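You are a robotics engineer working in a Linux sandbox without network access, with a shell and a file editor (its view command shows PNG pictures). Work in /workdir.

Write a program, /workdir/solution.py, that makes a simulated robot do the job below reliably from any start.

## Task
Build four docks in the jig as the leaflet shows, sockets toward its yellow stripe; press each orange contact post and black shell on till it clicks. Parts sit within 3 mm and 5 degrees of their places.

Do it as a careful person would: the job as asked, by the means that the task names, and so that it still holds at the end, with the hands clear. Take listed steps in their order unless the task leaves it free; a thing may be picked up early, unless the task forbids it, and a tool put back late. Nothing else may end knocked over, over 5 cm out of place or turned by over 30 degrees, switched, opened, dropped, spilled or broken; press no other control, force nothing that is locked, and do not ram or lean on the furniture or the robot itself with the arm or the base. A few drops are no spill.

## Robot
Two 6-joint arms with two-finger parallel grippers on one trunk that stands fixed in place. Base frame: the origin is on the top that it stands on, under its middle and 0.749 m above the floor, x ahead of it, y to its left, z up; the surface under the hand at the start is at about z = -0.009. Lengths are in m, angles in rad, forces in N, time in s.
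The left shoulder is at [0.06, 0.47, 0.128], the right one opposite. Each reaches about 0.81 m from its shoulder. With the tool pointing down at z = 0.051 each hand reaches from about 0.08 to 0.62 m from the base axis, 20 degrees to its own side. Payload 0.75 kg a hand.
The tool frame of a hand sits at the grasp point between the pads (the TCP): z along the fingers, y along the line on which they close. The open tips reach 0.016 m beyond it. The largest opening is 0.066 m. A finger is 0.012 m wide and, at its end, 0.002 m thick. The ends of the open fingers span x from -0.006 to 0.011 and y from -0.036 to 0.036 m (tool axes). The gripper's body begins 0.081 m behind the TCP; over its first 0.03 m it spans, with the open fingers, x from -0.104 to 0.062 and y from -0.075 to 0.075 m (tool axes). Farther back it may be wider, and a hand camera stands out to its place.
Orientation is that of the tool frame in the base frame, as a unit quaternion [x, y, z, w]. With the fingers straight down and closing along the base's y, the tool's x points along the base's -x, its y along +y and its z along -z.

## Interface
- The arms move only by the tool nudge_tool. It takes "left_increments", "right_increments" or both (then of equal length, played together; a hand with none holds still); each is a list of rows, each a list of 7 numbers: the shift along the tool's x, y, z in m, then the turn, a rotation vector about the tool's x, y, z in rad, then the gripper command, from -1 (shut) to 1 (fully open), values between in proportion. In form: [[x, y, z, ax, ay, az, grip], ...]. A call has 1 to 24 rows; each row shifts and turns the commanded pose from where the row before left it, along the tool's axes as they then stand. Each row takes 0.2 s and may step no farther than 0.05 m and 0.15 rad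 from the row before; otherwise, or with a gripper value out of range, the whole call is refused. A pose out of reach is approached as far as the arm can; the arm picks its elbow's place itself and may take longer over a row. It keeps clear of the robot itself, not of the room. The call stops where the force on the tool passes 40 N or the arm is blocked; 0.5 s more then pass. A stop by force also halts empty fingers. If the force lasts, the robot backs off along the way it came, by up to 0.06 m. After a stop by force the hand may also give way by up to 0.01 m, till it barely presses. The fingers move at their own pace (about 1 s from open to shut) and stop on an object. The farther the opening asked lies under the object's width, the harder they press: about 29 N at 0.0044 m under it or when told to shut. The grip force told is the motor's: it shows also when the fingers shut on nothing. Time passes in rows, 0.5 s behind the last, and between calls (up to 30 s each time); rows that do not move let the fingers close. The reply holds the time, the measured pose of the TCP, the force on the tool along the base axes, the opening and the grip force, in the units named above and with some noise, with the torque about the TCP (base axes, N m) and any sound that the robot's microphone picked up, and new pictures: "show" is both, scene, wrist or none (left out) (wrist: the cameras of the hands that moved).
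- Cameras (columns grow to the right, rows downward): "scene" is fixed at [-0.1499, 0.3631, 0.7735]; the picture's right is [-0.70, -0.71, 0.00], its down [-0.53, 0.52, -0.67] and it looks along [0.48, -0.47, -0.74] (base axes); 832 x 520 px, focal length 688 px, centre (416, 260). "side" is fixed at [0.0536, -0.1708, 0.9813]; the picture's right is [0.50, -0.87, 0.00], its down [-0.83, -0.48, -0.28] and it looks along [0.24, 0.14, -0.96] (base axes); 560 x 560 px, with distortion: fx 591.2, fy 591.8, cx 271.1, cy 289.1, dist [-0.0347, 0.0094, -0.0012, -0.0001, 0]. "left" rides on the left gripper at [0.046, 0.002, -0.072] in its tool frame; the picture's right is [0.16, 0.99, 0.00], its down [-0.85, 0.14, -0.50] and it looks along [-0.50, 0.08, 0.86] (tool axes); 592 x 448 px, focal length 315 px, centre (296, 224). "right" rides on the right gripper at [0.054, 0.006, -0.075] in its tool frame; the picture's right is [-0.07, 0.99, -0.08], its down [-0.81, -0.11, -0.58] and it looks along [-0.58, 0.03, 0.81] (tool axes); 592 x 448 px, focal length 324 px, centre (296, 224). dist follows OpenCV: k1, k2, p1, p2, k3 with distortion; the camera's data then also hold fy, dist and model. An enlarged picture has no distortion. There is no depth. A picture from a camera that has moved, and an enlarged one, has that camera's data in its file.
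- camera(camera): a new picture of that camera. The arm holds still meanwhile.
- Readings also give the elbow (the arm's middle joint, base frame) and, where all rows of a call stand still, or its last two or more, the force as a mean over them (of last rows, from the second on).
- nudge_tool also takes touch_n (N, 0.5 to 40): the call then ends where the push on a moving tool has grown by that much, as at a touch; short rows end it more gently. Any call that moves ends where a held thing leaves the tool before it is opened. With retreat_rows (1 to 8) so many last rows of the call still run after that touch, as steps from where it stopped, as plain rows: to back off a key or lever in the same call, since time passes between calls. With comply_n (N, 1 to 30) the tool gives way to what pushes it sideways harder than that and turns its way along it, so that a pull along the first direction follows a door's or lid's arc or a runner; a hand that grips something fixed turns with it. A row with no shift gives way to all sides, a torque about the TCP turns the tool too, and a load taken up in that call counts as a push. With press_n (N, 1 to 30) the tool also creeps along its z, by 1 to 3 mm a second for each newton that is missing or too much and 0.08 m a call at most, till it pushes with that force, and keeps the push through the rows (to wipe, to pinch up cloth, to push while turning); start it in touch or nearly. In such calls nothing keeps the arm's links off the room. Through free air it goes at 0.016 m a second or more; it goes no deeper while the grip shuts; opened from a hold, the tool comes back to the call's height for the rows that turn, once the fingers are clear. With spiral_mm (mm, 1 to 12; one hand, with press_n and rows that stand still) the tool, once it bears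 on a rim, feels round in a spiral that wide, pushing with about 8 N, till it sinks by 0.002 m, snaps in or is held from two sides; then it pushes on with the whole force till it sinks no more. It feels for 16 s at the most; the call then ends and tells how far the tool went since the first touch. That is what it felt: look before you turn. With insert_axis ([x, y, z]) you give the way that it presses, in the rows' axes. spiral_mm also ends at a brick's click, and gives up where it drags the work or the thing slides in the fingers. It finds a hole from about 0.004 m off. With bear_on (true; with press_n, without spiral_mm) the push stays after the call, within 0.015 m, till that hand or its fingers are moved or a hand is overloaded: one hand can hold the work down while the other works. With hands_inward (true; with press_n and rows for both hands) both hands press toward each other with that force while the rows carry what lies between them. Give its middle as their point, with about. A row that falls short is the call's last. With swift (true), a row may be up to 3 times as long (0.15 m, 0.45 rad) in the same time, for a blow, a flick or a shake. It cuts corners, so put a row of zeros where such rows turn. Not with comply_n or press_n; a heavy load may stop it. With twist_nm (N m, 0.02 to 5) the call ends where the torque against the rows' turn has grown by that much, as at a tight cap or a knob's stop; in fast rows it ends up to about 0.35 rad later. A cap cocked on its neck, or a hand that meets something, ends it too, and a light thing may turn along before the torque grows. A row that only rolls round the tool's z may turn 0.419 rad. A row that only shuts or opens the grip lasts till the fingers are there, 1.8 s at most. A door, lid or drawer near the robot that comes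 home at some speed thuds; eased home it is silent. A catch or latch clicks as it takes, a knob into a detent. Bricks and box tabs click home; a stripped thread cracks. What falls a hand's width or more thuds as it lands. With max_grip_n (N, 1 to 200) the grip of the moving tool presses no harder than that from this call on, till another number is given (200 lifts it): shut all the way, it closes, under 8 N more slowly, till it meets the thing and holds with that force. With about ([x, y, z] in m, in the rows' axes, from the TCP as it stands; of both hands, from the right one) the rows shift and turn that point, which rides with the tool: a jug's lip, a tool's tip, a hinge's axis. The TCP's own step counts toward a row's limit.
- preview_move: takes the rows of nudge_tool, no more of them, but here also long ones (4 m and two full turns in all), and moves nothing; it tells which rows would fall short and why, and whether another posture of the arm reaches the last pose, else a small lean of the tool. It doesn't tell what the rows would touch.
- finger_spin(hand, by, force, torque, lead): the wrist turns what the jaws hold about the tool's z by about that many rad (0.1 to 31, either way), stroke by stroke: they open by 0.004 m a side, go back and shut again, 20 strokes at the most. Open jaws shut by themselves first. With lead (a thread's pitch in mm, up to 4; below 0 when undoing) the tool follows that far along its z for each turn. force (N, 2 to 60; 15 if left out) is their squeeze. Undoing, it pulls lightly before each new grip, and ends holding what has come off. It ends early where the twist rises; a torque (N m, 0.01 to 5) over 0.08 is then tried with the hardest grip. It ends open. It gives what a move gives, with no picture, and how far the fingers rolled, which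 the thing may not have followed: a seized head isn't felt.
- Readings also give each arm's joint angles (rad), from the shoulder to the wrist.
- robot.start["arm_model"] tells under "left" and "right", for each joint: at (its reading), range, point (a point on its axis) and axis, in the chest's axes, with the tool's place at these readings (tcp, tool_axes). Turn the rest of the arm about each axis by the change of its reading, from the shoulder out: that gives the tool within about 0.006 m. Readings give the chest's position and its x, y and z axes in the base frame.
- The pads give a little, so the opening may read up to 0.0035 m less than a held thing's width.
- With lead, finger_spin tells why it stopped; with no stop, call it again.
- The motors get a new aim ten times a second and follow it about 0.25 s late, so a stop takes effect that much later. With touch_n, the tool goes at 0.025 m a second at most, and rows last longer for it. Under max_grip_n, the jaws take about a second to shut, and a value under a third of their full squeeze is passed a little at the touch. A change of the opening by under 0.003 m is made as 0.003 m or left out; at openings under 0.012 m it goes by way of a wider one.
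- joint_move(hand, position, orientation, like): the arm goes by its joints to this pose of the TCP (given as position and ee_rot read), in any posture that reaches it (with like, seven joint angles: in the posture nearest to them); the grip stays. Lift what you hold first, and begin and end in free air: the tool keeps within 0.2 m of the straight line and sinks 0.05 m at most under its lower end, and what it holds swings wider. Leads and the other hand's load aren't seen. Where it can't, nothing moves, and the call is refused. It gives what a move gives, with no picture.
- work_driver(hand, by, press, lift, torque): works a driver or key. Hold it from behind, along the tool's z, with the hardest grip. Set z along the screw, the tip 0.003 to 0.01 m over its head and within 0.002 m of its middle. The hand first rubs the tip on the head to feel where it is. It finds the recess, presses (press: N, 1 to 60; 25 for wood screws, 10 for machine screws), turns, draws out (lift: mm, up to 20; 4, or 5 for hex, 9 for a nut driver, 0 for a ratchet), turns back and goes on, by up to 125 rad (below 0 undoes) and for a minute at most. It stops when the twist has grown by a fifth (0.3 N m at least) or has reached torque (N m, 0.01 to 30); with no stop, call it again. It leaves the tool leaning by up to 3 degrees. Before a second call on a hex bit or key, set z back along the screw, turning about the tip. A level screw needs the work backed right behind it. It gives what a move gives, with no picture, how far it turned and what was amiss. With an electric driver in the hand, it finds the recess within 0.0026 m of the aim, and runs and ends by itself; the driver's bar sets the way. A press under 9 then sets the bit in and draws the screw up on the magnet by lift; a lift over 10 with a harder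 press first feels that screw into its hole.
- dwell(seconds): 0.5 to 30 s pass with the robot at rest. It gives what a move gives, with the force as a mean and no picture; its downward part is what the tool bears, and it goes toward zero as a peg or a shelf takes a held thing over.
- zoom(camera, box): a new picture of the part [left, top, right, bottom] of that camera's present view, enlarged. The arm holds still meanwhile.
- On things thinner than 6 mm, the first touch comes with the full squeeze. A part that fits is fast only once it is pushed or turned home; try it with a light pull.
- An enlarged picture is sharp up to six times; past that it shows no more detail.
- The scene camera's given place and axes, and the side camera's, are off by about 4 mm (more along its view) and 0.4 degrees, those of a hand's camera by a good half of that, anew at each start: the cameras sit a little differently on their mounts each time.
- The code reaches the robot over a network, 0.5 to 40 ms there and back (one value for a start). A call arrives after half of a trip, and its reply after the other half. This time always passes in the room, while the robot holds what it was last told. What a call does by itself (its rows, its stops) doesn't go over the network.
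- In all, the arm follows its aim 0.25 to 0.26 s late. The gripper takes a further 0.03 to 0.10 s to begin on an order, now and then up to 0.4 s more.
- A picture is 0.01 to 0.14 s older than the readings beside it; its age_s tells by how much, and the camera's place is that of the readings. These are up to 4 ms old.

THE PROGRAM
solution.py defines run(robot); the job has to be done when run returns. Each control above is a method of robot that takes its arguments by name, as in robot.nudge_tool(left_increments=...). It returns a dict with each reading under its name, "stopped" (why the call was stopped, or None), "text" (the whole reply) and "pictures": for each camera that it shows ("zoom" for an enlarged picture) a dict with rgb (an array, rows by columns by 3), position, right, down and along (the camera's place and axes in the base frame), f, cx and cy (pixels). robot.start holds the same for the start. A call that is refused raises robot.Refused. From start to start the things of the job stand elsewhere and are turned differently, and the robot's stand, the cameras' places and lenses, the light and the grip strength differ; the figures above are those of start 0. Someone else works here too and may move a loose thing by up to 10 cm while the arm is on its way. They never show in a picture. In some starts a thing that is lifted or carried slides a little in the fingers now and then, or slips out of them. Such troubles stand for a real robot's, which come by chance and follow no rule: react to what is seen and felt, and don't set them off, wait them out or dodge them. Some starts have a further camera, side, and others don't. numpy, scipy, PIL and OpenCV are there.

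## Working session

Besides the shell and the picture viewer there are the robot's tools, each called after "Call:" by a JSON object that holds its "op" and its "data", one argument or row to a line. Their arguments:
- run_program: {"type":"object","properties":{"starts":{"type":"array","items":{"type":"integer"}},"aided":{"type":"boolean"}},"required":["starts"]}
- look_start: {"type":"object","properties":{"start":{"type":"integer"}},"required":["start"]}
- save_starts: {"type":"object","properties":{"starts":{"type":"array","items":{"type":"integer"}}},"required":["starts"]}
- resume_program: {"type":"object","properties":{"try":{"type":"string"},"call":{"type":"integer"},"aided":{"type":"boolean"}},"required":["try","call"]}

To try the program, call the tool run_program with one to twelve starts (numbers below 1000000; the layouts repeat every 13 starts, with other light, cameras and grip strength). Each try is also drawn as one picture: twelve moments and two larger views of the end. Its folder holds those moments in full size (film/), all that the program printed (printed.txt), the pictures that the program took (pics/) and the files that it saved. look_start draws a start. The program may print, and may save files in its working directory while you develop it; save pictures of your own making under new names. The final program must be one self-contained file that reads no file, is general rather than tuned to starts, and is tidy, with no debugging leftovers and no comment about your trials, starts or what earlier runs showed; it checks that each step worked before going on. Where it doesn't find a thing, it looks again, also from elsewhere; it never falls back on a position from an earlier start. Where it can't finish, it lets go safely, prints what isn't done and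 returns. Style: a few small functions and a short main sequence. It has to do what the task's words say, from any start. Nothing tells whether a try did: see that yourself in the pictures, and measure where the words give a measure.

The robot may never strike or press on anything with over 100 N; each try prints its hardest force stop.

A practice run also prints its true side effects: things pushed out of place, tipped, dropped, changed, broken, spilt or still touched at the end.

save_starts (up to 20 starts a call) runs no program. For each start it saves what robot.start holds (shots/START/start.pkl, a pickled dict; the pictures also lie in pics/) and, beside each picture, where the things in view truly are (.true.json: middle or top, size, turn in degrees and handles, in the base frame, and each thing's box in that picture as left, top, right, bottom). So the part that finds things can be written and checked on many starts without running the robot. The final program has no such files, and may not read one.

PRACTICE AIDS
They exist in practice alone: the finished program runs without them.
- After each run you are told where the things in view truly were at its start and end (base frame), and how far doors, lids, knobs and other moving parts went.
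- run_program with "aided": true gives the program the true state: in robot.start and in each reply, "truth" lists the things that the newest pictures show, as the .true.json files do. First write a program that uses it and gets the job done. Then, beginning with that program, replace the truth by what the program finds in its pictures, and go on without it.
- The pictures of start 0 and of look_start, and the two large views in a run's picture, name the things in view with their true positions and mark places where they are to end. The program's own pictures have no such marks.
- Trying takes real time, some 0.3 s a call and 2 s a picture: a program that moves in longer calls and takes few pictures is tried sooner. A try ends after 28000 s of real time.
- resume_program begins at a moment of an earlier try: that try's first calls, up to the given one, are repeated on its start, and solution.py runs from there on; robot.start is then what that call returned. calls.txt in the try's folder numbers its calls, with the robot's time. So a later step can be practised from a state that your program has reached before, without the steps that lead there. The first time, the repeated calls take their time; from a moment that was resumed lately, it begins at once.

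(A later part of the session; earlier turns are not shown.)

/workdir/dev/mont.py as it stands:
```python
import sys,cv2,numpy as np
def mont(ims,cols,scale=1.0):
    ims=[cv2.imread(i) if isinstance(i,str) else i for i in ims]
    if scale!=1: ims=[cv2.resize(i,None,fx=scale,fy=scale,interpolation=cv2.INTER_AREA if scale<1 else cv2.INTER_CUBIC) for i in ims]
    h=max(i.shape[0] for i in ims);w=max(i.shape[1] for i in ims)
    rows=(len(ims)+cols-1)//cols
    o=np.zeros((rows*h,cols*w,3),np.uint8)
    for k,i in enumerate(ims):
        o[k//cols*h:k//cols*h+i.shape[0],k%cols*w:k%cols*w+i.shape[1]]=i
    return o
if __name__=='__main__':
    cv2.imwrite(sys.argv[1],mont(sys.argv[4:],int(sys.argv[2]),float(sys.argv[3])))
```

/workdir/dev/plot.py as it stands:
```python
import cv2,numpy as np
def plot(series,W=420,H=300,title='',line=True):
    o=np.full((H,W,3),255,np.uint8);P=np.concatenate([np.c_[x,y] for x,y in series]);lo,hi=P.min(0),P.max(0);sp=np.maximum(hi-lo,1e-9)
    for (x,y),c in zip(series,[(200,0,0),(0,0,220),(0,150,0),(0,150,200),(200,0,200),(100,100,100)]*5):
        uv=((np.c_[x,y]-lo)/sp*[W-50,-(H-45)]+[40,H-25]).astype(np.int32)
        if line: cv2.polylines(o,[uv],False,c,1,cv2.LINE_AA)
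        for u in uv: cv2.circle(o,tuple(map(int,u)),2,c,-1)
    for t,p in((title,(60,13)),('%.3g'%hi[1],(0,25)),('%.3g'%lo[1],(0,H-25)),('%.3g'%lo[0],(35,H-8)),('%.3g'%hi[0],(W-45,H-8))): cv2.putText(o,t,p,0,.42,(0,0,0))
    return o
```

Call:
{"op": "run_program", "data": {
  "starts": [300,301,302,303,304,305,306,307,308,309]
}}

```text
start 300: the program ran to its end; ended at 2747 s after 1224 calls; force stops 0; side effects: none; picture: runs/038_start300/film.png
truly, at the start (base frame, m): base plate middle [0.248, 0.194, 0.013], turned -99.0 degrees; circuit board middle [0.399, 0.103, 0.015], turned -87.0 degrees; ring weight middle [0.33, 0.149, 0.011], turned -87.0 degrees; base plate middle [0.253, 0.291, 0.013], turned 132.0 degrees; circuit board middle [0.403, 0.035, 0.015], turned -87.0 degrees; ring weight middle [0.332, 0.105, 0.011], turned -87.0 degrees; base plate middle [0.366, 0.195, 0.013], turned -151.0 degrees; circuit board middle [0.401, -0.031, 0.015], turned -122.0 degrees; ring weight middle [0.348, 0.049, 0.007], turned -50.0 degrees; base plate middle [0.395, 0.271, 0.013], turned 147.0 degrees; circuit board middle [0.41, -0.101, 0.015], turned -87.0 degrees; ring weight middle [0.337, 0.019, 0.011], turned -87.0 degrees; contact post middle [0.324, -0.011, 0.008], turned -97.0 degrees; dock shell middle [0.266, -0.223, 0.024], turned 81.0 degrees; contact post middle [0.354, -0.059, 0.02], turned 86.0 degrees; dock shell middle [0.276, -0.308, 0.024], turned -113.0 degrees
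truly, at the end (base frame, m): base plate middle [0.247, 0.098, 0.026], turned -87.0 degrees; circuit board middle [0.247, 0.097, 0.027], turned -87.0 degrees; ring weight middle [0.261, 0.029, 0.027], turned -88.0 degrees; base plate middle [0.254, -0.042, 0.026], turned -87.0 degrees; circuit board middle [0.25, 0.028, 0.027], turned -87.0 degrees; ring weight middle [0.256, 0.098, 0.027], turned -87.0 degrees; base plate middle [0.258, -0.112, 0.026], turned -87.0 degrees; circuit board middle [0.254, -0.042, 0.027], turned -87.0 degrees; ring weight middle [0.264, -0.041, 0.027], turned -20.0 degrees; base plate middle [0.25, 0.028, 0.026], turned -87.0 degrees; circuit board middle [0.259, -0.111, 0.027], turned -87.0 degrees; ring weight middle [0.268, -0.111, 0.027], turned 52.0 degrees; contact post middle [0.241, 0.027, 0.041], turned -87.0 degrees; dock shell middle [0.254, -0.042, 0.04], turned -87.0 degrees; contact post middle [0.237, 0.097, 0.041], turned 93.0 degrees; dock shell middle [0.25, 0.028, 0.04], turned -87.0 degrees
Setback: the right arm stopped: stopped in row 3 (right hand): the held thing left the tool; the commanded pose is now the measured one.
Dock 1 is done.
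Dock 2 is done.
Dock 3 is done.
Dock 4 is done.

start 301: the program ran to its end; ended at 2508 s after 1146 calls; force stops 0; side effects: none; picture: runs/038_start301/film.png
truly, at the start (base frame, m): base plate middle [0.288, 0.128, 0.012], turned -174.0 degrees; circuit board middle [0.423, 0.042, 0.014], turned -84.0 degrees; ring weight middle [0.342, 0.093, 0.009], turned 4.0 degrees; base plate middle [0.266, 0.221, 0.012], turned 64.0 degrees; circuit board middle [0.43, -0.025, 0.014], turned -84.0 degrees; ring weight middle [0.351, 0.058, 0.006], turned 129.0 degrees; base plate middle [0.369, 0.146, 0.012], turned -59.0 degrees; circuit board middle [0.438, -0.092, 0.014], turned -84.0 degrees; ring weight middle [0.361, -0.002, 0.01], turned -84.0 degrees; base plate middle [0.395, 0.221, 0.012], turned -16.0 degrees; circuit board middle [0.445, -0.159, 0.014], turned -84.0 degrees; ring weight middle [0.366, -0.045, 0.01], turned -84.0 degrees; contact post middle [0.353, -0.083, 0.007], turned -174.0 degrees; dock shell middle [0.334, -0.285, 0.023], turned -101.0 degrees; contact post middle [0.364, -0.137, 0.018], turned 91.0 degrees; dock shell middle [0.3, -0.358, 0.023], turned -57.0 degrees
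truly, at the end (base frame, m): base plate middle [0.295, -0.179, 0.025], turned -84.0 degrees; circuit board middle [0.272, 0.028, 0.026], turned -84.0 degrees; ring weight middle [0.289, -0.04, 0.026], turned 28.0 degrees; base plate middle [0.28, -0.041, 0.025], turned -83.0 degrees; circuit board middle [0.28, -0.041, 0.026], turned -83.0 degrees; ring weight middle [0.281, 0.029, 0.026], turned -168.0 degrees; base plate middle [0.271, 0.028, 0.025], turned -84.0 degrees; circuit board middle [0.287, -0.109, 0.026], turned -84.0 degrees; ring weight middle [0.297, -0.108, 0.026], turned -63.0 degrees; base plate middle [0.287, -0.109, 0.025], turned -84.0 degrees; circuit board middle [0.296, -0.178, 0.026], turned -84.0 degrees; ring weight middle [0.305, -0.177, 0.026], turned -74.0 degrees; contact post middle [0.271, -0.042, 0.04], turned -83.0 degrees; dock shell middle [0.295, -0.179, 0.039], turned -84.0 degrees; contact post middle [0.262, 0.027, 0.04], turned 97.0 degrees; dock shell middle [0.28, -0.041, 0.039], turned -83.0 degrees
Dock 1 is done.
Dock 2 is done.
Dock 3 is done.
Dock 4 is done.

start 302: the program ran to its end; ended at 3768 s after 1503 calls; force stops 0; side effects: none; picture: runs/038_start302/film.png
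truly, at the start (base frame, m): base plate middle [0.3, 0.172, 0.009], turned -120.0 degrees; circuit board middle [0.414, 0.047, 0.012], turned -101.0 degrees; ring weight middle [0.342, 0.102, 0.004], turned -10.0 degrees; base plate middle [0.348, 0.355, 0.004], turned 6.0 degrees; circuit board middle [0.401, -0.021, 0.012], turned -101.0 degrees; ring weight middle [0.348, 0.065, 0.008], turned -101.0 degrees; base plate middle [0.38, 0.178, 0.009], turned -137.0 degrees; circuit board middle [0.389, -0.089, 0.012], turned -101.0 degrees; ring weight middle [0.34, 0.022, 0.008], turned -101.0 degrees; base plate middle [0.443, 0.231, 0.009], turned 75.0 degrees; circuit board middle [0.376, -0.157, 0.012], turned -101.0 degrees; ring weight middle [0.347, -0.008, 0.004], turned 37.0 degrees; contact post middle [0.307, -0.057, 0.016], turned -113.0 degrees; dock shell middle [0.218, -0.231, 0.021], turned 3.0 degrees; contact post middle [0.325, -0.17, 0.004], turned -128.0 degrees; dock shell middle [0.197, -0.32, 0.021], turned -61.0 degrees
truly, at the end (base frame, m): base plate middle [0.262, 0.077, 0.023], turned -101.0 degrees; circuit board middle [0.262, 0.077, 0.024], turned -101.0 degrees; ring weight middle [0.271, 0.075, 0.024], turned -30.0 degrees; base plate middle [0.222, -0.131, 0.023], turned -101.0 degrees; circuit board middle [0.249, 0.007, 0.024], turned -101.0 degrees; ring weight middle [0.259, 0.006, 0.024], turned -102.0 degrees; base plate middle [0.236, -0.062, 0.023], turned -101.0 degrees; circuit board middle [0.237, -0.063, 0.024], turned -101.0 degrees; ring weight middle [0.246, -0.064, 0.024], turned -79.0 degrees; base plate middle [0.249, 0.008, 0.023], turned -101.0 degrees; circuit board middle [0.224, -0.132, 0.024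], turned -101.0 degrees; ring weight middle [0.233, -0.133, 0.024], turned 127.0 degrees; contact post middle [0.252, 0.079, 0.038], turned -100.0 degrees; dock shell middle [0.262, 0.077, 0.037], turned -101.0 degrees; contact post middle [0.215, -0.13, 0.038], turned -101.0 degrees; dock shell middle [0.197, -0.32, 0.021], turned -61.0 degrees
Setback: a post is not where it was.
Setback: a post is not where it was.
Setback: a post is not where it was.
Setback: a post is not where it was.
Setback: a post is not where it was.
Setback: a post is not where it was.
Setback: no shell can be brought to nest 2.
Setback: no shell can be brought to nest 2.
Setback: no shell can be brought to nest 2.
Setback: no shell can be brought to nest 2.
Setback: no shell can be brought to nest 2.
Setback: no shell can be brought to nest 2.
Setback: no shell can be brought to nest 2.
Setback: no shell can be brought to nest 2.
Setback: no shell can be brought to nest 2.
Setback: no shell can be brought to nest 2.
Setback: no shell can be brought to nest 2.
Setback: no shell can be brought to nest 2.
Setback: no shell can be brought to nest 2.
Setback: no shell can be brought to nest 2.
Setback: no shell can be brought to nest 2.
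Setback: no shell can be brought to nest 2.
Setback: no shell can be brought to nest 2.
Dock 1 is done.
Dock 2 lacks its shell.
Dock 3 is done.
Dock 4 is done.

start 303: the program ran to its end; ended at 2555 s after 1115 calls; force stops 0; side effects: none; picture: runs/038_start303/film.png
truly, at the start (base frame, m): base plate middle [0.266, 0.182, 0.009], turned 6.0 degrees; circuit board middle [0.376, 0.04, 0.012], turned -105.0 degrees; ring weight middle [0.323, 0.104, 0.007], turned -105.0 degrees; base plate middle [0.285, 0.253, 0.009], turned -117.0 degrees; circuit board middle [0.359, -0.026, 0.012], turned -105.0 degrees; ring weight middle [0.328, 0.07, 0.004], turned -77.0 degrees; base plate middle [0.364, 0.136, 0.009], turned -107.0 degrees; circuit board middle [0.342, -0.092, 0.012], turned -105.0 degrees; ring weight middle [0.301, 0.02, 0.007], turned -105.0 degrees; base plate middle [0.374, 0.226, 0.009], turned -130.0 degrees; circuit board middle [0.325, -0.159, 0.012], turned -105.0 degrees; ring weight middle [0.291, -0.022, 0.007], turned -105.0 degrees; contact post middle [0.284, -0.054, 0.016], turned -88.0 degrees; dock shell middle [0.153, -0.242, 0.02], turned 58.0 degrees; contact post middle [0.272, -0.095, 0.016], turned 67.0 degrees; dock shell middle [0.113, -0.31, 0.02], turned 158.0 degrees
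truly, at the end (base frame, m): base plate middle [0.193, -0.055, 0.023], turned -105.0 degrees; circuit board middle [0.229, 0.08, 0.023], turned -106.0 degrees; ring weight middle [0.221, 0.01, 0.024], turned -105.0 degrees; base plate middle [0.228, 0.081, 0.023], turned -105.0 degrees; circuit board middle [0.211, 0.013, 0.023], turned -107.0 degrees; ring weight middle [0.238, 0.078, 0.024], turned -123.0 degrees; base plate middle [0.175, -0.123, 0.023], turned -105.0 degrees; circuit board middle [0.177, -0.123, 0.023], turned -104.0 degrees; ring weight middle [0.203, -0.057, 0.024], turned -106.0 degrees; base plate middle [0.21, 0.013, 0.023], turned -105.0 degrees; circuit board middle [0.194, -0.055, 0.023], turned -105.0 degrees; ring weight middle [0.186, -0.125, 0.024], turned -105.0 degrees; contact post middle [0.22, 0.082, 0.038], turned -105.0 degrees; dock shell middle [0.228, 0.081, 0.037], turned -105.0 degrees; contact post middle [0.185, -0.053, 0.038], turned 75.0 degrees; dock shell middle [0.21, 0.013, 0.037], turned -107.0 degrees
Setback: a place is out of the right arm's reach.
Setback: a plate is not where it was.
Dock 1 is done.
Dock 2 is done.
Dock 3 is done.
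Dock 4 is done.

start 304: the program ran to its end; ended at 2613 s after 1168 calls; force stops 0; side effects: none; picture: runs/038_start304/film.png
truly, at the start (base frame, m): base plate middle [0.269, 0.197, 0.012], turned -88.0 degrees; circuit board middle [0.416, 0.105, 0.015], turned -83.0 degrees; ring weight middle [0.355, 0.141, 0.006], turned 121.0 degrees; base plate middle [0.253, 0.277, 0.012], turned -113.0 degrees; circuit board middle [0.426, 0.034, 0.015], turned -83.0 degrees; ring weight middle [0.332, 0.12, 0.006], turned 108.0 degrees; base plate middle [0.38, 0.203, 0.012], turned -134.0 degrees; circuit board middle [0.435, -0.037, 0.015], turned -83.0 degrees; ring weight middle [0.352, 0.056, 0.01], turned -83.0 degrees; base plate middle [0.331, 0.3, 0.012], turned -57.0 degrees; circuit board middle [0.444, -0.109, 0.015], turned -83.0 degrees; ring weight middle [0.357, 0.011, 0.01], turned -83.0 degrees; contact post middle [0.383, -0.021, 0.007], turned 8.0 degrees; dock shell middle [0.304, -0.255, 0.024], turned 85.0 degrees; contact post middle [0.405, -0.155, 0.007], turned -154.0 degrees; dock shell middle [0.369, -0.319, 0.024], turned -119.0 degrees
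truly, at the end (base frame, m): base plate middle [0.256, 0.087, 0.026], turned -83.0 degrees; circuit board middle [0.256, 0.087, 0.027], turned -82.0 degrees; ring weight middle [0.276, 0.015, 0.027], turned 150.0 degrees; base plate middle [0.285, -0.132, 0.026], turned -83.0 degrees; circuit board middle [0.267, 0.014, 0.027], turned -83.0 degrees; ring weight middle [0.286, -0.058, 0.027], turned -153.0 degrees; base plate middle [0.275, -0.06, 0.026], turned -83.0 degrees; circuit board middle [0.275, -0.06, 0.027], turned -82.0 degrees; ring weight middle [0.266, 0.089, 0.027], turned -83.0 degrees; base plate middle [0.265, 0.013, 0.026], turned -83.0 degrees; circuit board middle [0.286, -0.132, 0.027], turned -83.0 degrees; ring weight middle [0.296, -0.13, 0.027], turned -61.0 degrees; contact post middle [0.257, 0.013, 0.042], turned 97.0 degrees; dock shell middle [0.256, 0.087, 0.041], turned -84.0 degrees; contact post middle [0.265, -0.061, 0.042], turned 98.0 degrees; dock shell middle [0.265, 0.013, 0.041], turned -82.0 degrees
Setback: a plate is not where it was.
Dock 1 is done.
Dock 2 is done.
Dock 3 is done.
Dock 4 is done.

start 305: the program ran to its end; ended at 3090 s after 1311 calls; force stops 0; side effects: none; picture: runs/038_start305/film.png
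truly, at the start (base frame, m): base plate middle [0.188, 0.191, 0.013], turned -148.0 degrees; circuit board middle [0.316, 0.045, 0.015], turned -97.0 degrees; ring weight middle [0.268, 0.092, 0.007], turned -16.0 degrees; base plate middle [0.209, 0.252, 0.013], turned -109.0 degrees; circuit board middle [0.308, -0.021, 0.015], turned -97.0 degrees; ring weight middle [0.239, 0.039, 0.007], turned -140.0 degrees; base plate middle [0.268, 0.154, 0.013], turned -6.0 degrees; circuit board middle [0.301, -0.087, 0.015], turned -97.0 degrees; ring weight middle [0.246, -0.19, 0.007], turned -175.0 degrees; base plate middle [0.335, 0.225, 0.013], turned 40.0 degrees; circuit board middle [0.293, -0.153, 0.015], turned -97.0 degrees; ring weight middle [0.231, -0.013, 0.007], turned 176.0 degrees; contact post middle [0.258, -0.067, 0.008], turned 141.0 degrees; dock shell middle [0.133, -0.259, 0.023], turned -93.0 degrees; contact post middle [0.197, -0.204, 0.008], turned 132.0 degrees; dock shell middle [0.178, -0.336, 0.023], turned -15.0 degrees
truly, at the end (base frame, m): base plate middle [0.167, 0.065, 0.026], turned -97.0 degrees; circuit board middle [0.168, 0.064, 0.026], turned -97.0 degrees; ring weight middle [0.177, 0.063, 0.027], turned 13.0 degrees; base plate middle [0.152, -0.071, 0.026], turned -97.0 degrees; circuit board middle [0.161, -0.002, 0.026], turned -97.0 degrees; ring weight middle [0.17, -0.004, 0.027], turned 135.0 degrees; base plate middle [0.143, -0.139, 0.026], turned -97.0 degrees; circuit board middle [0.144, -0.14, 0.026], turned -98.0 degrees; ring weight middle [0.153, -0.141, 0.027], turned 149.0 degrees; base plate middle [0.16, -0.002, 0.026], turned -97.0 degrees; circuit board middle [0.153, -0.071, 0.026], turned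 -97.0 degrees; ring weight middle [0.162, -0.072, 0.027], turned -152.0 degrees; contact post middle [0.159, 0.065, 0.041], turned 84.0 degrees; dock shell middle [0.144, -0.139, 0.039], turned -97.0 degrees; contact post middle [0.144, -0.07, 0.041], turned -96.0 degrees; dock shell middle [0.167, 0.065, 0.039], turned -97.0 degrees
Setback: a plate is not where it was.
Setback: the right arm stopped: stopped in row 7 (right hand): the held thing left the tool; the commanded pose is now the measured one.
Dock 1 is done.
Dock 2 is done.
Dock 3 is done.
Dock 4 is done.

start 306: the program ran to its end; ended at 3070 s after 1294 calls; force stops 0; side effects: none; picture: runs/038_start306/film.png
truly, at the start (base frame, m): base plate middle [0.263, 0.23, 0.007], turned 118.0 degrees; circuit board middle [0.393, 0.143, 0.009], turned -86.0 degrees; ring weight middle [0.344, 0.19, 0.001], turned 167.0 degrees; base plate middle [0.239, 0.457, 0.001], turned -144.0 degrees; circuit board middle [0.399, 0.073, 0.009], turned -86.0 degrees; ring weight middle [0.324, 0.143, 0.005], turned -86.0 degrees; base plate middle [0.341, 0.252, 0.007], turned 180.0 degrees; circuit board middle [0.404, 0.003, 0.009], turned -86.0 degrees; ring weight middle [0.327, 0.099, 0.005], turned -86.0 degrees; base plate middle [0.389, 0.323, 0.007], turned -84.0 degrees; circuit board middle [0.409, -0.067, 0.009], turned -86.0 degrees; ring weight middle [0.343, -0.024, 0.005], turned 111.0 degrees; contact post middle [0.307, 0.177, 0.002], turned 62.0 degrees; dock shell middle [0.284, -0.181, 0.018], turned -53.0 degrees; contact post middle [0.354, -0.065, 0.002], turned -150.0 degrees; dock shell middle [0.288, -0.265, 0.018], turned 178.0 degrees
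truly, at the end (base frame, m): base plate middle [0.241, 0.061, 0.021], turned -86.0 degrees; circuit board middle [0.237, 0.133, 0.021], turned -85.0 degrees; ring weight middle [0.247, 0.135, 0.022], turned 127.0 degrees; base plate middle [0.252, -0.083, 0.021], turned -86.0 degrees; circuit board middle [0.246, -0.011, 0.021], turned -86.0 degrees; ring weight middle [0.252, 0.061, 0.022], turned -84.0 degrees; base plate middle [0.236, 0.134, 0.021], turned -85.0 degrees; circuit board middle [0.253, -0.082, 0.021], turned -86.0 degrees; ring weight middle [0.263, -0.082, 0.022], turned -60.0 degrees; base plate middle [0.246, -0.011, 0.021], turned -86.0 degrees; circuit board middle [0.241, 0.06, 0.021], turned -86.0 degrees; ring weight middle [0.257, -0.01, 0.022], turned -167.0 degrees; contact post middle [0.237, -0.011, 0.036], turned 95.0 degrees; dock shell middle [0.241, 0.061, 0.035], turned -86.0 degrees; contact post middle [0.244, -0.083, 0.036], turned 95.0 degrees; dock shell middle [0.236, 0.134, 0.035], turned -84.0 degrees
Dock 1 is done.
Dock 2 is done.
Dock 3 is done.
Dock 4 is done.

start 307: the program ran to its end; ended at 2863 s after 1263 calls; force stops 0; side effects: none; picture: runs/038_start307/film.png
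truly, at the start (base frame, m): base plate middle [0.295, 0.168, 0.015], turned 142.0 degrees; circuit board middle [0.426, 0.04, 0.017], turned -97.0 degrees; ring weight middle [0.364, 0.098, 0.013], turned -97.0 degrees; base plate middle [0.333, 0.24, 0.015], turned 175.0 degrees; circuit board middle [0.418, -0.03, 0.017], turned -97.0 degrees; ring weight middle [0.369, 0.04, 0.009], turned 151.0 degrees; base plate middle [0.383, 0.15, 0.015], turned -70.0 degrees; circuit board middle [0.41, -0.099, 0.017], turned -97.0 degrees; ring weight middle [0.344, 0.024, 0.009], turned -62.0 degrees; base plate middle [0.432, 0.23, 0.015], turned -48.0 degrees; circuit board middle [0.402, -0.168, 0.017], turned -97.0 degrees; ring weight middle [0.349, -0.035, 0.013], turned -97.0 degrees; contact post middle [0.359, -0.074, 0.01], turned -141.0 degrees; dock shell middle [0.245, -0.263, 0.026], turned 151.0 degrees; contact post middle [0.327, -0.132, 0.021], turned 71.0 degrees; dock shell middle [0.223, -0.354, 0.026], turned 78.0 degrees
truly, at the end (base frame, m): base plate middle [0.246, -0.152, 0.028], turned -97.0 degrees; circuit board middle [0.264, -0.01, 0.029], turned -97.0 degrees; ring weight middle [0.282, 0.059, 0.029], turned -119.0 degrees; base plate middle [0.263, -0.01, 0.028], turned -97.0 degrees; circuit board middle [0.256, -0.081, 0.029], turned -97.0 degrees; ring weight middle [0.274, -0.011, 0.029], turned 179.0 degrees; base plate middle [0.271, 0.061, 0.028], turned -97.0 degrees; circuit board middle [0.247, -0.152, 0.029], turned -96.0 degrees; ring weight middle [0.266, -0.082, 0.029], turned 17.0 degrees; base plate middle [0.255, -0.081, 0.028], turned -97.0 degrees; circuit board middle [0.271, 0.061, 0.029], turned -96.0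 degrees; ring weight middle [0.257, -0.153, 0.029], turned -97.0 degrees; contact post middle [0.255, -0.009, 0.044], turned 83.0 degrees; dock shell middle [0.271, 0.061, 0.043], turned -97.0 degrees; contact post middle [0.262, 0.062, 0.044], turned 84.0 degrees; dock shell middle [0.246, -0.152, 0.043], turned -97.0 degrees
Setback: the left arm stopped: stopped in row 17 (left hand): the held thing left the tool; the commanded pose is now the measured one.
Setback: a plate was not gripped.
Setback: the fingers did not get round a plate.
Dock 1 is done.
Dock 2 is done.
Dock 3 is done.
Dock 4 is done.

start 308: the program ran to its end; ended at 2681 s after 1173 calls; force stops 0; side effects: none; picture: runs/038_start308/film.png
truly, at the start (base frame, m): base plate middle [0.219, 0.169, 0.007], turned 31.0 degrees; circuit board middle [0.351, 0.068, 0.009], turned -90.0 degrees; ring weight middle [0.294, 0.103, 0.001], turned 60.0 degrees; base plate middle [0.22, 0.258, 0.007], turned -97.0 degrees; circuit board middle [0.344, 0.004, 0.009], turned -56.0 degrees; ring weight middle [0.283, 0.074, 0.005], turned -90.0 degrees; base plate middle [0.311, 0.161, 0.007], turned 119.0 degrees; circuit board middle [0.35, -0.069, 0.009], turned -90.0 degrees; ring weight middle [0.283, 0.031, 0.005], turned -90.0 degrees; base plate middle [0.319, 0.265, 0.007], turned -83.0 degrees; circuit board middle [0.362, -0.142, 0.009], turned 59.0 degrees; ring weight middle [0.286, -0.028, 0.001], turned 46.0 degrees; contact post middle [0.295, -0.117, 0.002], turned -82.0 degrees; dock shell middle [0.214, -0.247, 0.018], turned 86.0 degrees; contact post middle [0.298, -0.091, 0.002], turned 158.0 degrees; dock shell middle [0.212, -0.324, 0.018], turned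 -8.0 degrees
truly, at the end (base frame, m): base plate middle [0.197, 0.002, 0.02], turned -90.0 degrees; circuit board middle [0.198, 0.002, 0.021], turned -91.0 degrees; ring weight middle [0.206, -0.07, 0.021], turned 112.0 degrees; base plate middle [0.197, 0.072, 0.02], turned -90.0 degrees; circuit board middle [0.197, 0.071, 0.021], turned -91.0 degrees; ring weight middle [0.208, 0.071, 0.021], turned -115.0 degrees; base plate middle [0.195, -0.069, 0.02], turned -90.0 degrees; circuit board middle [0.196, -0.069, 0.021], turned -90.0 degrees; ring weight middle [0.205, -0.14, 0.021], turned -90.0 degrees; base plate middle [0.195, -0.139, 0.02], turned -90.0 degrees; circuit board middle [0.196, -0.14, 0.021], turned -90.0 degrees; ring weight middle [0.208, 0.003, 0.021], turned 134.0 degrees; contact post middle [0.189, 0.003, 0.036], turned 89.0 degrees; dock shell middle [0.197, 0.072, 0.034], turned -91.0 degrees; contact post middle [0.187, -0.069, 0.036], turned -90.0 degrees; dock shell middle [0.197, 0.002, 0.034], turned -90.0 degrees
Setback: a shell is not where it was.
Dock 1 is done.
Dock 2 is done.
Dock 3 is done.
Dock 4 is done.

start 309: the program ran to its end; ended at 2972 s after 1264 calls; force stops 0; side effects: none; picture: runs/038_start309/film.png
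truly, at the start (base frame, m): base plate middle [0.226, 0.179, 0.01], turned -29.0 degrees; circuit board middle [0.374, 0.11, 0.012], turned 119.0 degrees; ring weight middle [0.335, 0.148, 0.005], turned 173.0 degrees; base plate middle [0.253, 0.27, 0.01], turned -72.0 degrees; circuit board middle [0.393, 0.042, 0.012], turned -72.0 degrees; ring weight middle [0.305, 0.116, 0.005], turned -95.0 degrees; base plate middle [0.306, 0.207, 0.01], turned 127.0 degrees; circuit board middle [0.403, -0.025, 0.012], turned -81.0 degrees; ring weight middle [0.323, 0.061, 0.008], turned -81.0 degrees; base plate middle [0.36, 0.313, 0.012], turned 120.0 degrees; circuit board middle [0.413, -0.091, 0.012], turned -81.0 degrees; ring weight middle [0.34, 0.034, 0.005], turned 109.0 degrees; contact post middle [0.342, -0.207, 0.005], turned -128.0 degrees; dock shell middle [0.275, -0.209, 0.021], turned -31.0 degrees; contact post middle [0.327, -0.002, 0.005], turned -137.0 degrees; dock shell middle [0.29, -0.299, 0.021], turned 103.0 degrees
truly, at the end (base frame, m): base plate middle [0.232, 0.087, 0.023], turned -81.0 degrees; circuit board middle [0.232, 0.087, 0.024], turned -80.0 degrees; ring weight middle [0.242, 0.089, 0.024], turned 168.0 degrees; base plate middle [0.264, -0.118, 0.023], turned -81.0 degrees; circuit board middle [0.254, -0.049, 0.024], turned -81.0 degrees; ring weight middle [0.253, 0.02, 0.024], turned -57.0 degrees; base plate middle [0.243, 0.019, 0.023], turned -81.0 degrees; circuit board middle [0.244, 0.019, 0.024], turned -81.0 degrees; ring weight middle [0.263, -0.048, 0.024], turned -22.0 degrees; base plate middle [0.253, -0.049, 0.023], turned -81.0 degrees; circuit board middle [0.265, -0.118, 0.024], turned -81.0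 degrees; ring weight middle [0.273, -0.116, 0.024], turned -135.0 degrees; contact post middle [0.256, -0.119, 0.038], turned -81.0 degrees; dock shell middle [0.243, 0.019, 0.037], turned -82.0 degrees; contact post middle [0.234, 0.018, 0.038], turned -81.0 degrees; dock shell middle [0.232, 0.087, 0.037], turned -81.0 degrees
Dock 1 is done.
Dock 2 is done.
Dock 3 is done.
Dock 4 is done.
```

View /workdir/runs/038_start302/film.png

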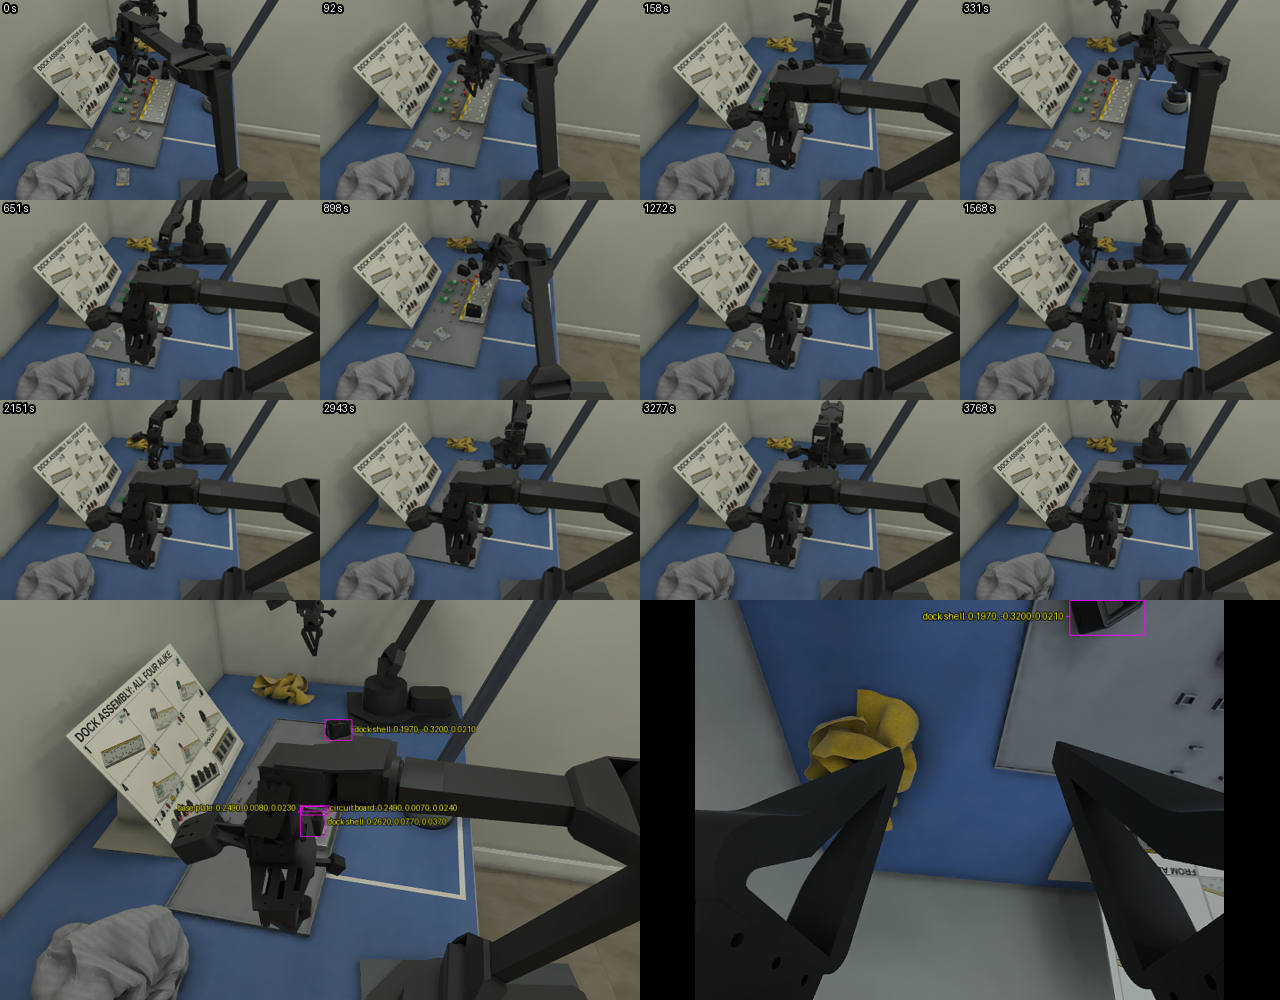

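```bash
cd /workdir/dev; cat off.py | head -60; cat x7.py; awk '$1>1150' ../runs/038_start302/calls.txt | awk '{printf "%s%s ", $1, substr($4,1,1)} END{print ""}' | fold -w 220
```

```text
import pickle,glob,sys,time,os,functools
sys.path.insert(0,'/workdir/dev')
from mont import mont
from plot import plot
for f in sorted(glob.glob('/workdir/src/*.py')): exec(compile(open(f).read(),f,'exec'))
np.set_printoptions(precision=2,suppress=True,linewidth=220)
def pp(T): return '(%.1f %.1f %.1f | %.1f %.1f %.1f)' % (*T[:3, 3], *Rotation.from_matrix(T[:3, :3]).as_euler('xyz', degrees=True))
def dd(d): return np.r_[d[:3], d[3:] / DEG]
class Run:
    def __init__(s,d):
        s.dir=d;s.name=d.split('/')[-1].replace('_start','/');D=pickle.load(open(d+'/rec.pkl','rb'));s.start,s.log,s.data=D['start'],D['log'],D['data']
        s.views={x['n']:x for x in s.data if x['k']=='view'}
        s.scale=([x['scale'] for x in s.data if 'scale' in x]+[1])[0]
        s.files=dict(zip([i+1 for i,l in enumerate(s.log) if l[2].get('pictures')],sorted((f for f in glob.glob(d+'/pics/*.png') if '/000_' not in f),key=lambda f:int(f.split('/')[-1].split('_')[0]))))
    def of(s,k): return [x for x in s.data if x['k']==k]
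    def picture(s,n):
        (c,p),=s.log[n-1][2]['pictures'].items();f=s.files[n]
        return dict(p,rgb=cv2.imread(f)[...,::-1].copy())
    def view(s,n):
        x=s.views[n];v=View(s.picture(n),x['cam'],[(finger_shape(x['w']+2.5),x['hand'])]);v.grey=x['grey'];return v
def runs(pat): return [Run(os.path.dirname(f)) for f in sorted(glob.glob('/workdir/runs/%s/rec.pkl'%pat))]
def draw(v,items,sc=1,crop=False,text='',cover=()):
    o=cv2.resize((255*(v.rgb[...,::-1]/255.)**.7).astype('uint8'),None,fx=sc,fy=sc,interpolation=cv2.INTER_CUBIC if sc>1 else cv2.INTER_AREA);U=[]
    for (S,T),c in zip(items,[(255,0,255),(0,255,255),(255,255,0),(0,0,255),(0,255,0)]*9):
        uv=(v.edges(S,T,[*cover,*[i for i in items if i[0] is not S and i[0].radius<100]])[1]+.5)*sc-.5;U.append(uv)
        for a,b in uv: cv2.circle(o,(int(a*16),int(b*16)),8,c,-1,cv2.LINE_AA,4)
    if crop:
        uv=np.concatenate(U);a=np.maximum(uv.min(0)-15,0).astype(int);b=(uv.max(0)+15).astype(int);o=o[a[1]:b[1],a[0]:b[0]].copy()
    for i,t in enumerate(text.split('\n')): cv2.putText(o,t,(2,12+13*i),0,.42,(0,0,0),3);cv2.putText(o,t,(2,12+13*i),0,.42,(255,255,255))
    return o
def show(ims,cols,sc=1,f='/tmp/a.png'): cv2.imwrite(f,mont(ims,cols,sc))
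def resid(v,S,T,cover=(),R=None):
    eye=v.camera[:3,3];pts,px,nr,w=v.edges(S,T,cover);k=v.per_mm(apply(T,S.middle));R=R or max(3,.4*k)
    off,cnt=v.steps(px,nr,R);L=cnt*np.exp(-.5*(off/(R/3))**2);W=L.sum(1);m=(L*off).sum(1)/(W+1e-9);w=w*W/(W+.25)
    loc=apply(inv(v.camera),pts);pull=np.c_[nr,-(nr*loc[:,:2]).sum(1)/loc[:,2]]*v.focal/loc[:,2:]@v.camera[:3,:3].T
    return pts,np.c_[pull,np.cross(pts-T[:3,3],pull)],m,w*(3/R)**2
def bundle(build,par,free,obs,its=5,step=1.,doubt=(10,10,10,.1,.1,.1),reach=.6,**kw):
    """obs: [view, pose, scale, cover]"""
    from scipy.spatial import cKDTree
    par=dict(par);p0=dict(par);T0=[o[1] for o in obs]
    for it in range(its):
        ed=lambda p:np.concatenate([edges_of(np.array(x)) for x in build(**p)])[:,:2]
        E=ed(par);cnt=np.maximum(1,(norm(E[:,1]-E[:,0],axis=1)/step).round().astype(int));al=np.concatenate([(np.arange(c)+.5)/c for c in cnt])[:,None]
        def pts(E): E=np.repeat(E,cnt,0);return E[:,0]+al*(E[:,1]-E[:,0])
        P=pts(E);dP=np.array([(pts(ed({**par,k:par[k]+1e-3}))-P)/1e-3 for k in free]);tree=cKDTree(P)
        A=np.eye(len(free))*2.;B=np.array([p0[k]-par[k] for k in free])*.5;sc=[];rs=[]
        for o,t0 in zip(obs,T0):
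            v,T,s,cov=o;S=Shape(build(**par),s,step,**kw);T,x=v.fit(S,T,reach,doubt,cov);o[1]=T;sc.append(x)
            X,J,m,w=resid(v,S,T,cov);i=tree.query(apply(inv(T),X)/s)[1];rs.append(np.sqrt((w*m*m).sum()/w.sum()))
            Pr=np.diag(np.array(doubt,float)**-2)*4
            Jp=np.einsum('nk,pnk->np',J[:,:3]@T[:3,:3],dP[:,i])*s;Hi=inv(J.T@(J*w[:,None])+Pr);C=Jp.T@(J*w[:,None])
            A+=Jp.T@(Jp*w[:,None])-C@Hi@C.T;B+=Jp.T@(w*m)-C@Hi@(J.T@(w*m)+Pr@between(T,t0))
        for k,x in zip(free,np.linalg.solve(A,B)): par[k]+=x
    print(', '.join('%s=%.2f(%.2f)'%(k,par[k],e) for k,e in zip(free,np.sqrt(np.diag(inv(A))))),'score',np.mean(sc).round(3),'rms',np.mean(rs).round(3))
    return par
class FakeRobot:
    Refused=KeyError
    def __init__(s,start): s.start=start
def load(path):
    f=open(path,'rb');scale=pickle.load(f);g=globals();keep=g['Arm'],g['calibrate'];kinds=kinds_of_parts(scale)
src=open('syn.py').read().split("if __name__")[0]; exec(src)
for seed in eval(sys.argv[1]):
    b=layout(seed); g=np.random.default_rng(seed); K=b.kinds; nest=building_order(b)[seed%4]
    for n in building_order(b)[:seed%4+1]:
        for k in K:
            b.forget([p for p in b.loose if p.kind is k][0])
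            if n!=nest or k is not K[4]: b.docks[n].append(Part(k,b.nests[n]@k.seats[0]))
    side=seed%3
    while True:
        x,y=g.uniform(-130,250),g.uniform(-90,130);T=turn(z=g.uniform(0,6.3))@(turn(y=99.6*DEG) if side else turn(x=95*DEG));c=apply(T,K[4].shape.corners)
        p=Part(K[4],shift(x-c[:,0].mean(),y-c[:,1].mean(),b.floor((x,y))-c[:,2].min()+2.5)@T)
        if all(gap(p.kind.shape,p.pose,*t)>-2 for t in b.around(p.middle,90)+b.fixtures): break
    b.loose=[q for q in b.loose if q.kind is not K[4]]+[p];ALL=list(b.loose);COST=[];N=[3];t=time.process_time();at=pp(p.pose)
    try: build_dock(b,nest)
    except Stuck: pass
    print(seed,'side' if side else 'end',len(b.docks[nest])==5,at,[round(c[0]) for c in COST],'cpu %.0f'%(time.process_time()-t),flush=True)
1151n 1152n 1153n 1154c 1155z 1156n 1157c 1158n 1159n 1160c 1161z 1162z 1163n 1164c 1165z 1166n 1167n 1168n 1169z 1170n 1171z 1172n 1173n 1174n 1175n 1176n 1177n 1178n 1179n 1180n 1181z 1182n 1183n 1184n 1185n 1186n 1187
n 1188z 1189n 1190n 1191n 1192n 1193n 1194n 1195n 1196n 1197n 1198n 1199n 1200n 1201c 1202z 1203n 1204n 1205n 1206n 1207n 1208n 1209z 1210n 1211n 1212z 1213n 1214n 1215n 1216n 1217n 1218n 1219n 1220n 1221n 1222n 1223n 12
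24z 1225n 1226n 1227n 1228n 1229n 1230n 1231n 1232z 1233n 1234n 1235n 1236n 1237n 1238n 1239n 1240n 1241c 1242z 1243n 1244n 1245z 1246n 1247z 1248n 1249n 1250n 1251n 1252n 1253n 1254z 1255n 1256n 1257n 1258n 1259n 1260z 
1261n 1262z 1263n 1264z 1265n 1266n 1267n 1268n 1269n 1270n 1271n 1272n 1273z 1274n 1275n 1276z 1277n 1278n 1279n 1280z 1281n 1282n 1283n 1284n 1285n 1286n 1287n 1288n 1289n 1290n 1291n 1292n 1293n 1294z 1295n 1296z 1297
n 1298n 1299n 1300n 1301n 1302n 1303n 1304n 1305j 1306n 1307c 1308z 1309n 1310c 1311n 1312c 1313n 1314n 1315j 1316n 1317c 1318z 1319n 1320c 1321n 1322c 1323n 1324n 1325j 1326n 1327c 1328z 1329n 1330c 1331n 1332c 1333n 13
34n 1335j 1336n 1337n 1338c 1339z 1340n 1341c 1342n 1343c 1344n 1345n 1346j 1347n 1348c 1349z 1350n 1351c 1352n 1353c 1354n 1355n 1356j 1357n 1358n 1359c 1360z 1361n 1362c 1363n 1364n 1365c 1366n 1367n 1368j 1369n 1370c 
1371z 1372n 1373c 1374n 1375c 1376n 1377c 1378z 1379n 1380c 1381n 1382c 1383z 1384n 1385c 1386n 1387n 1388j 1389n 1390c 1391z 1392n 1393c 1394n 1395c 1396n 1397n 1398j 1399n 1400c 1401z 1402n 1403c 1404n 1405c 1406n 1407
n 1408j 1409n 1410c 1411z 1412n 1413c 1414n 1415c 1416n 1417n 1418j 1419n 1420c 1421z 1422n 1423c 1424n 1425c 1426n 1427n 1428j 1429n 1430c 1431z 1432n 1433c 1434n 1435c 1436n 1437n 1438j 1439n 1440n 1441c 1442z 1443n 14
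44c 1445n 1446n 1447c 1448n 1449n 1450j 1451n 1452c 1453z 1454n 1455c 1456n 1457c 1458n 1459n 1460j 1461n 1462c 1463z 1464n 1465c 1466n 1467c 1468n 1469n 1470j 1471n 1472c 1473z 1474n 1475c 1476n 1477c 1478n 1479n 1480j 
1481n 1482n 1483c 1484z 1485n 1486c 1487n 1488c 1489n 1490n 1491c 1492z 1493n 1494c 1495n 1496c 1497z 1498n 1499c 1500n 1501n 1502n 1503j 
```

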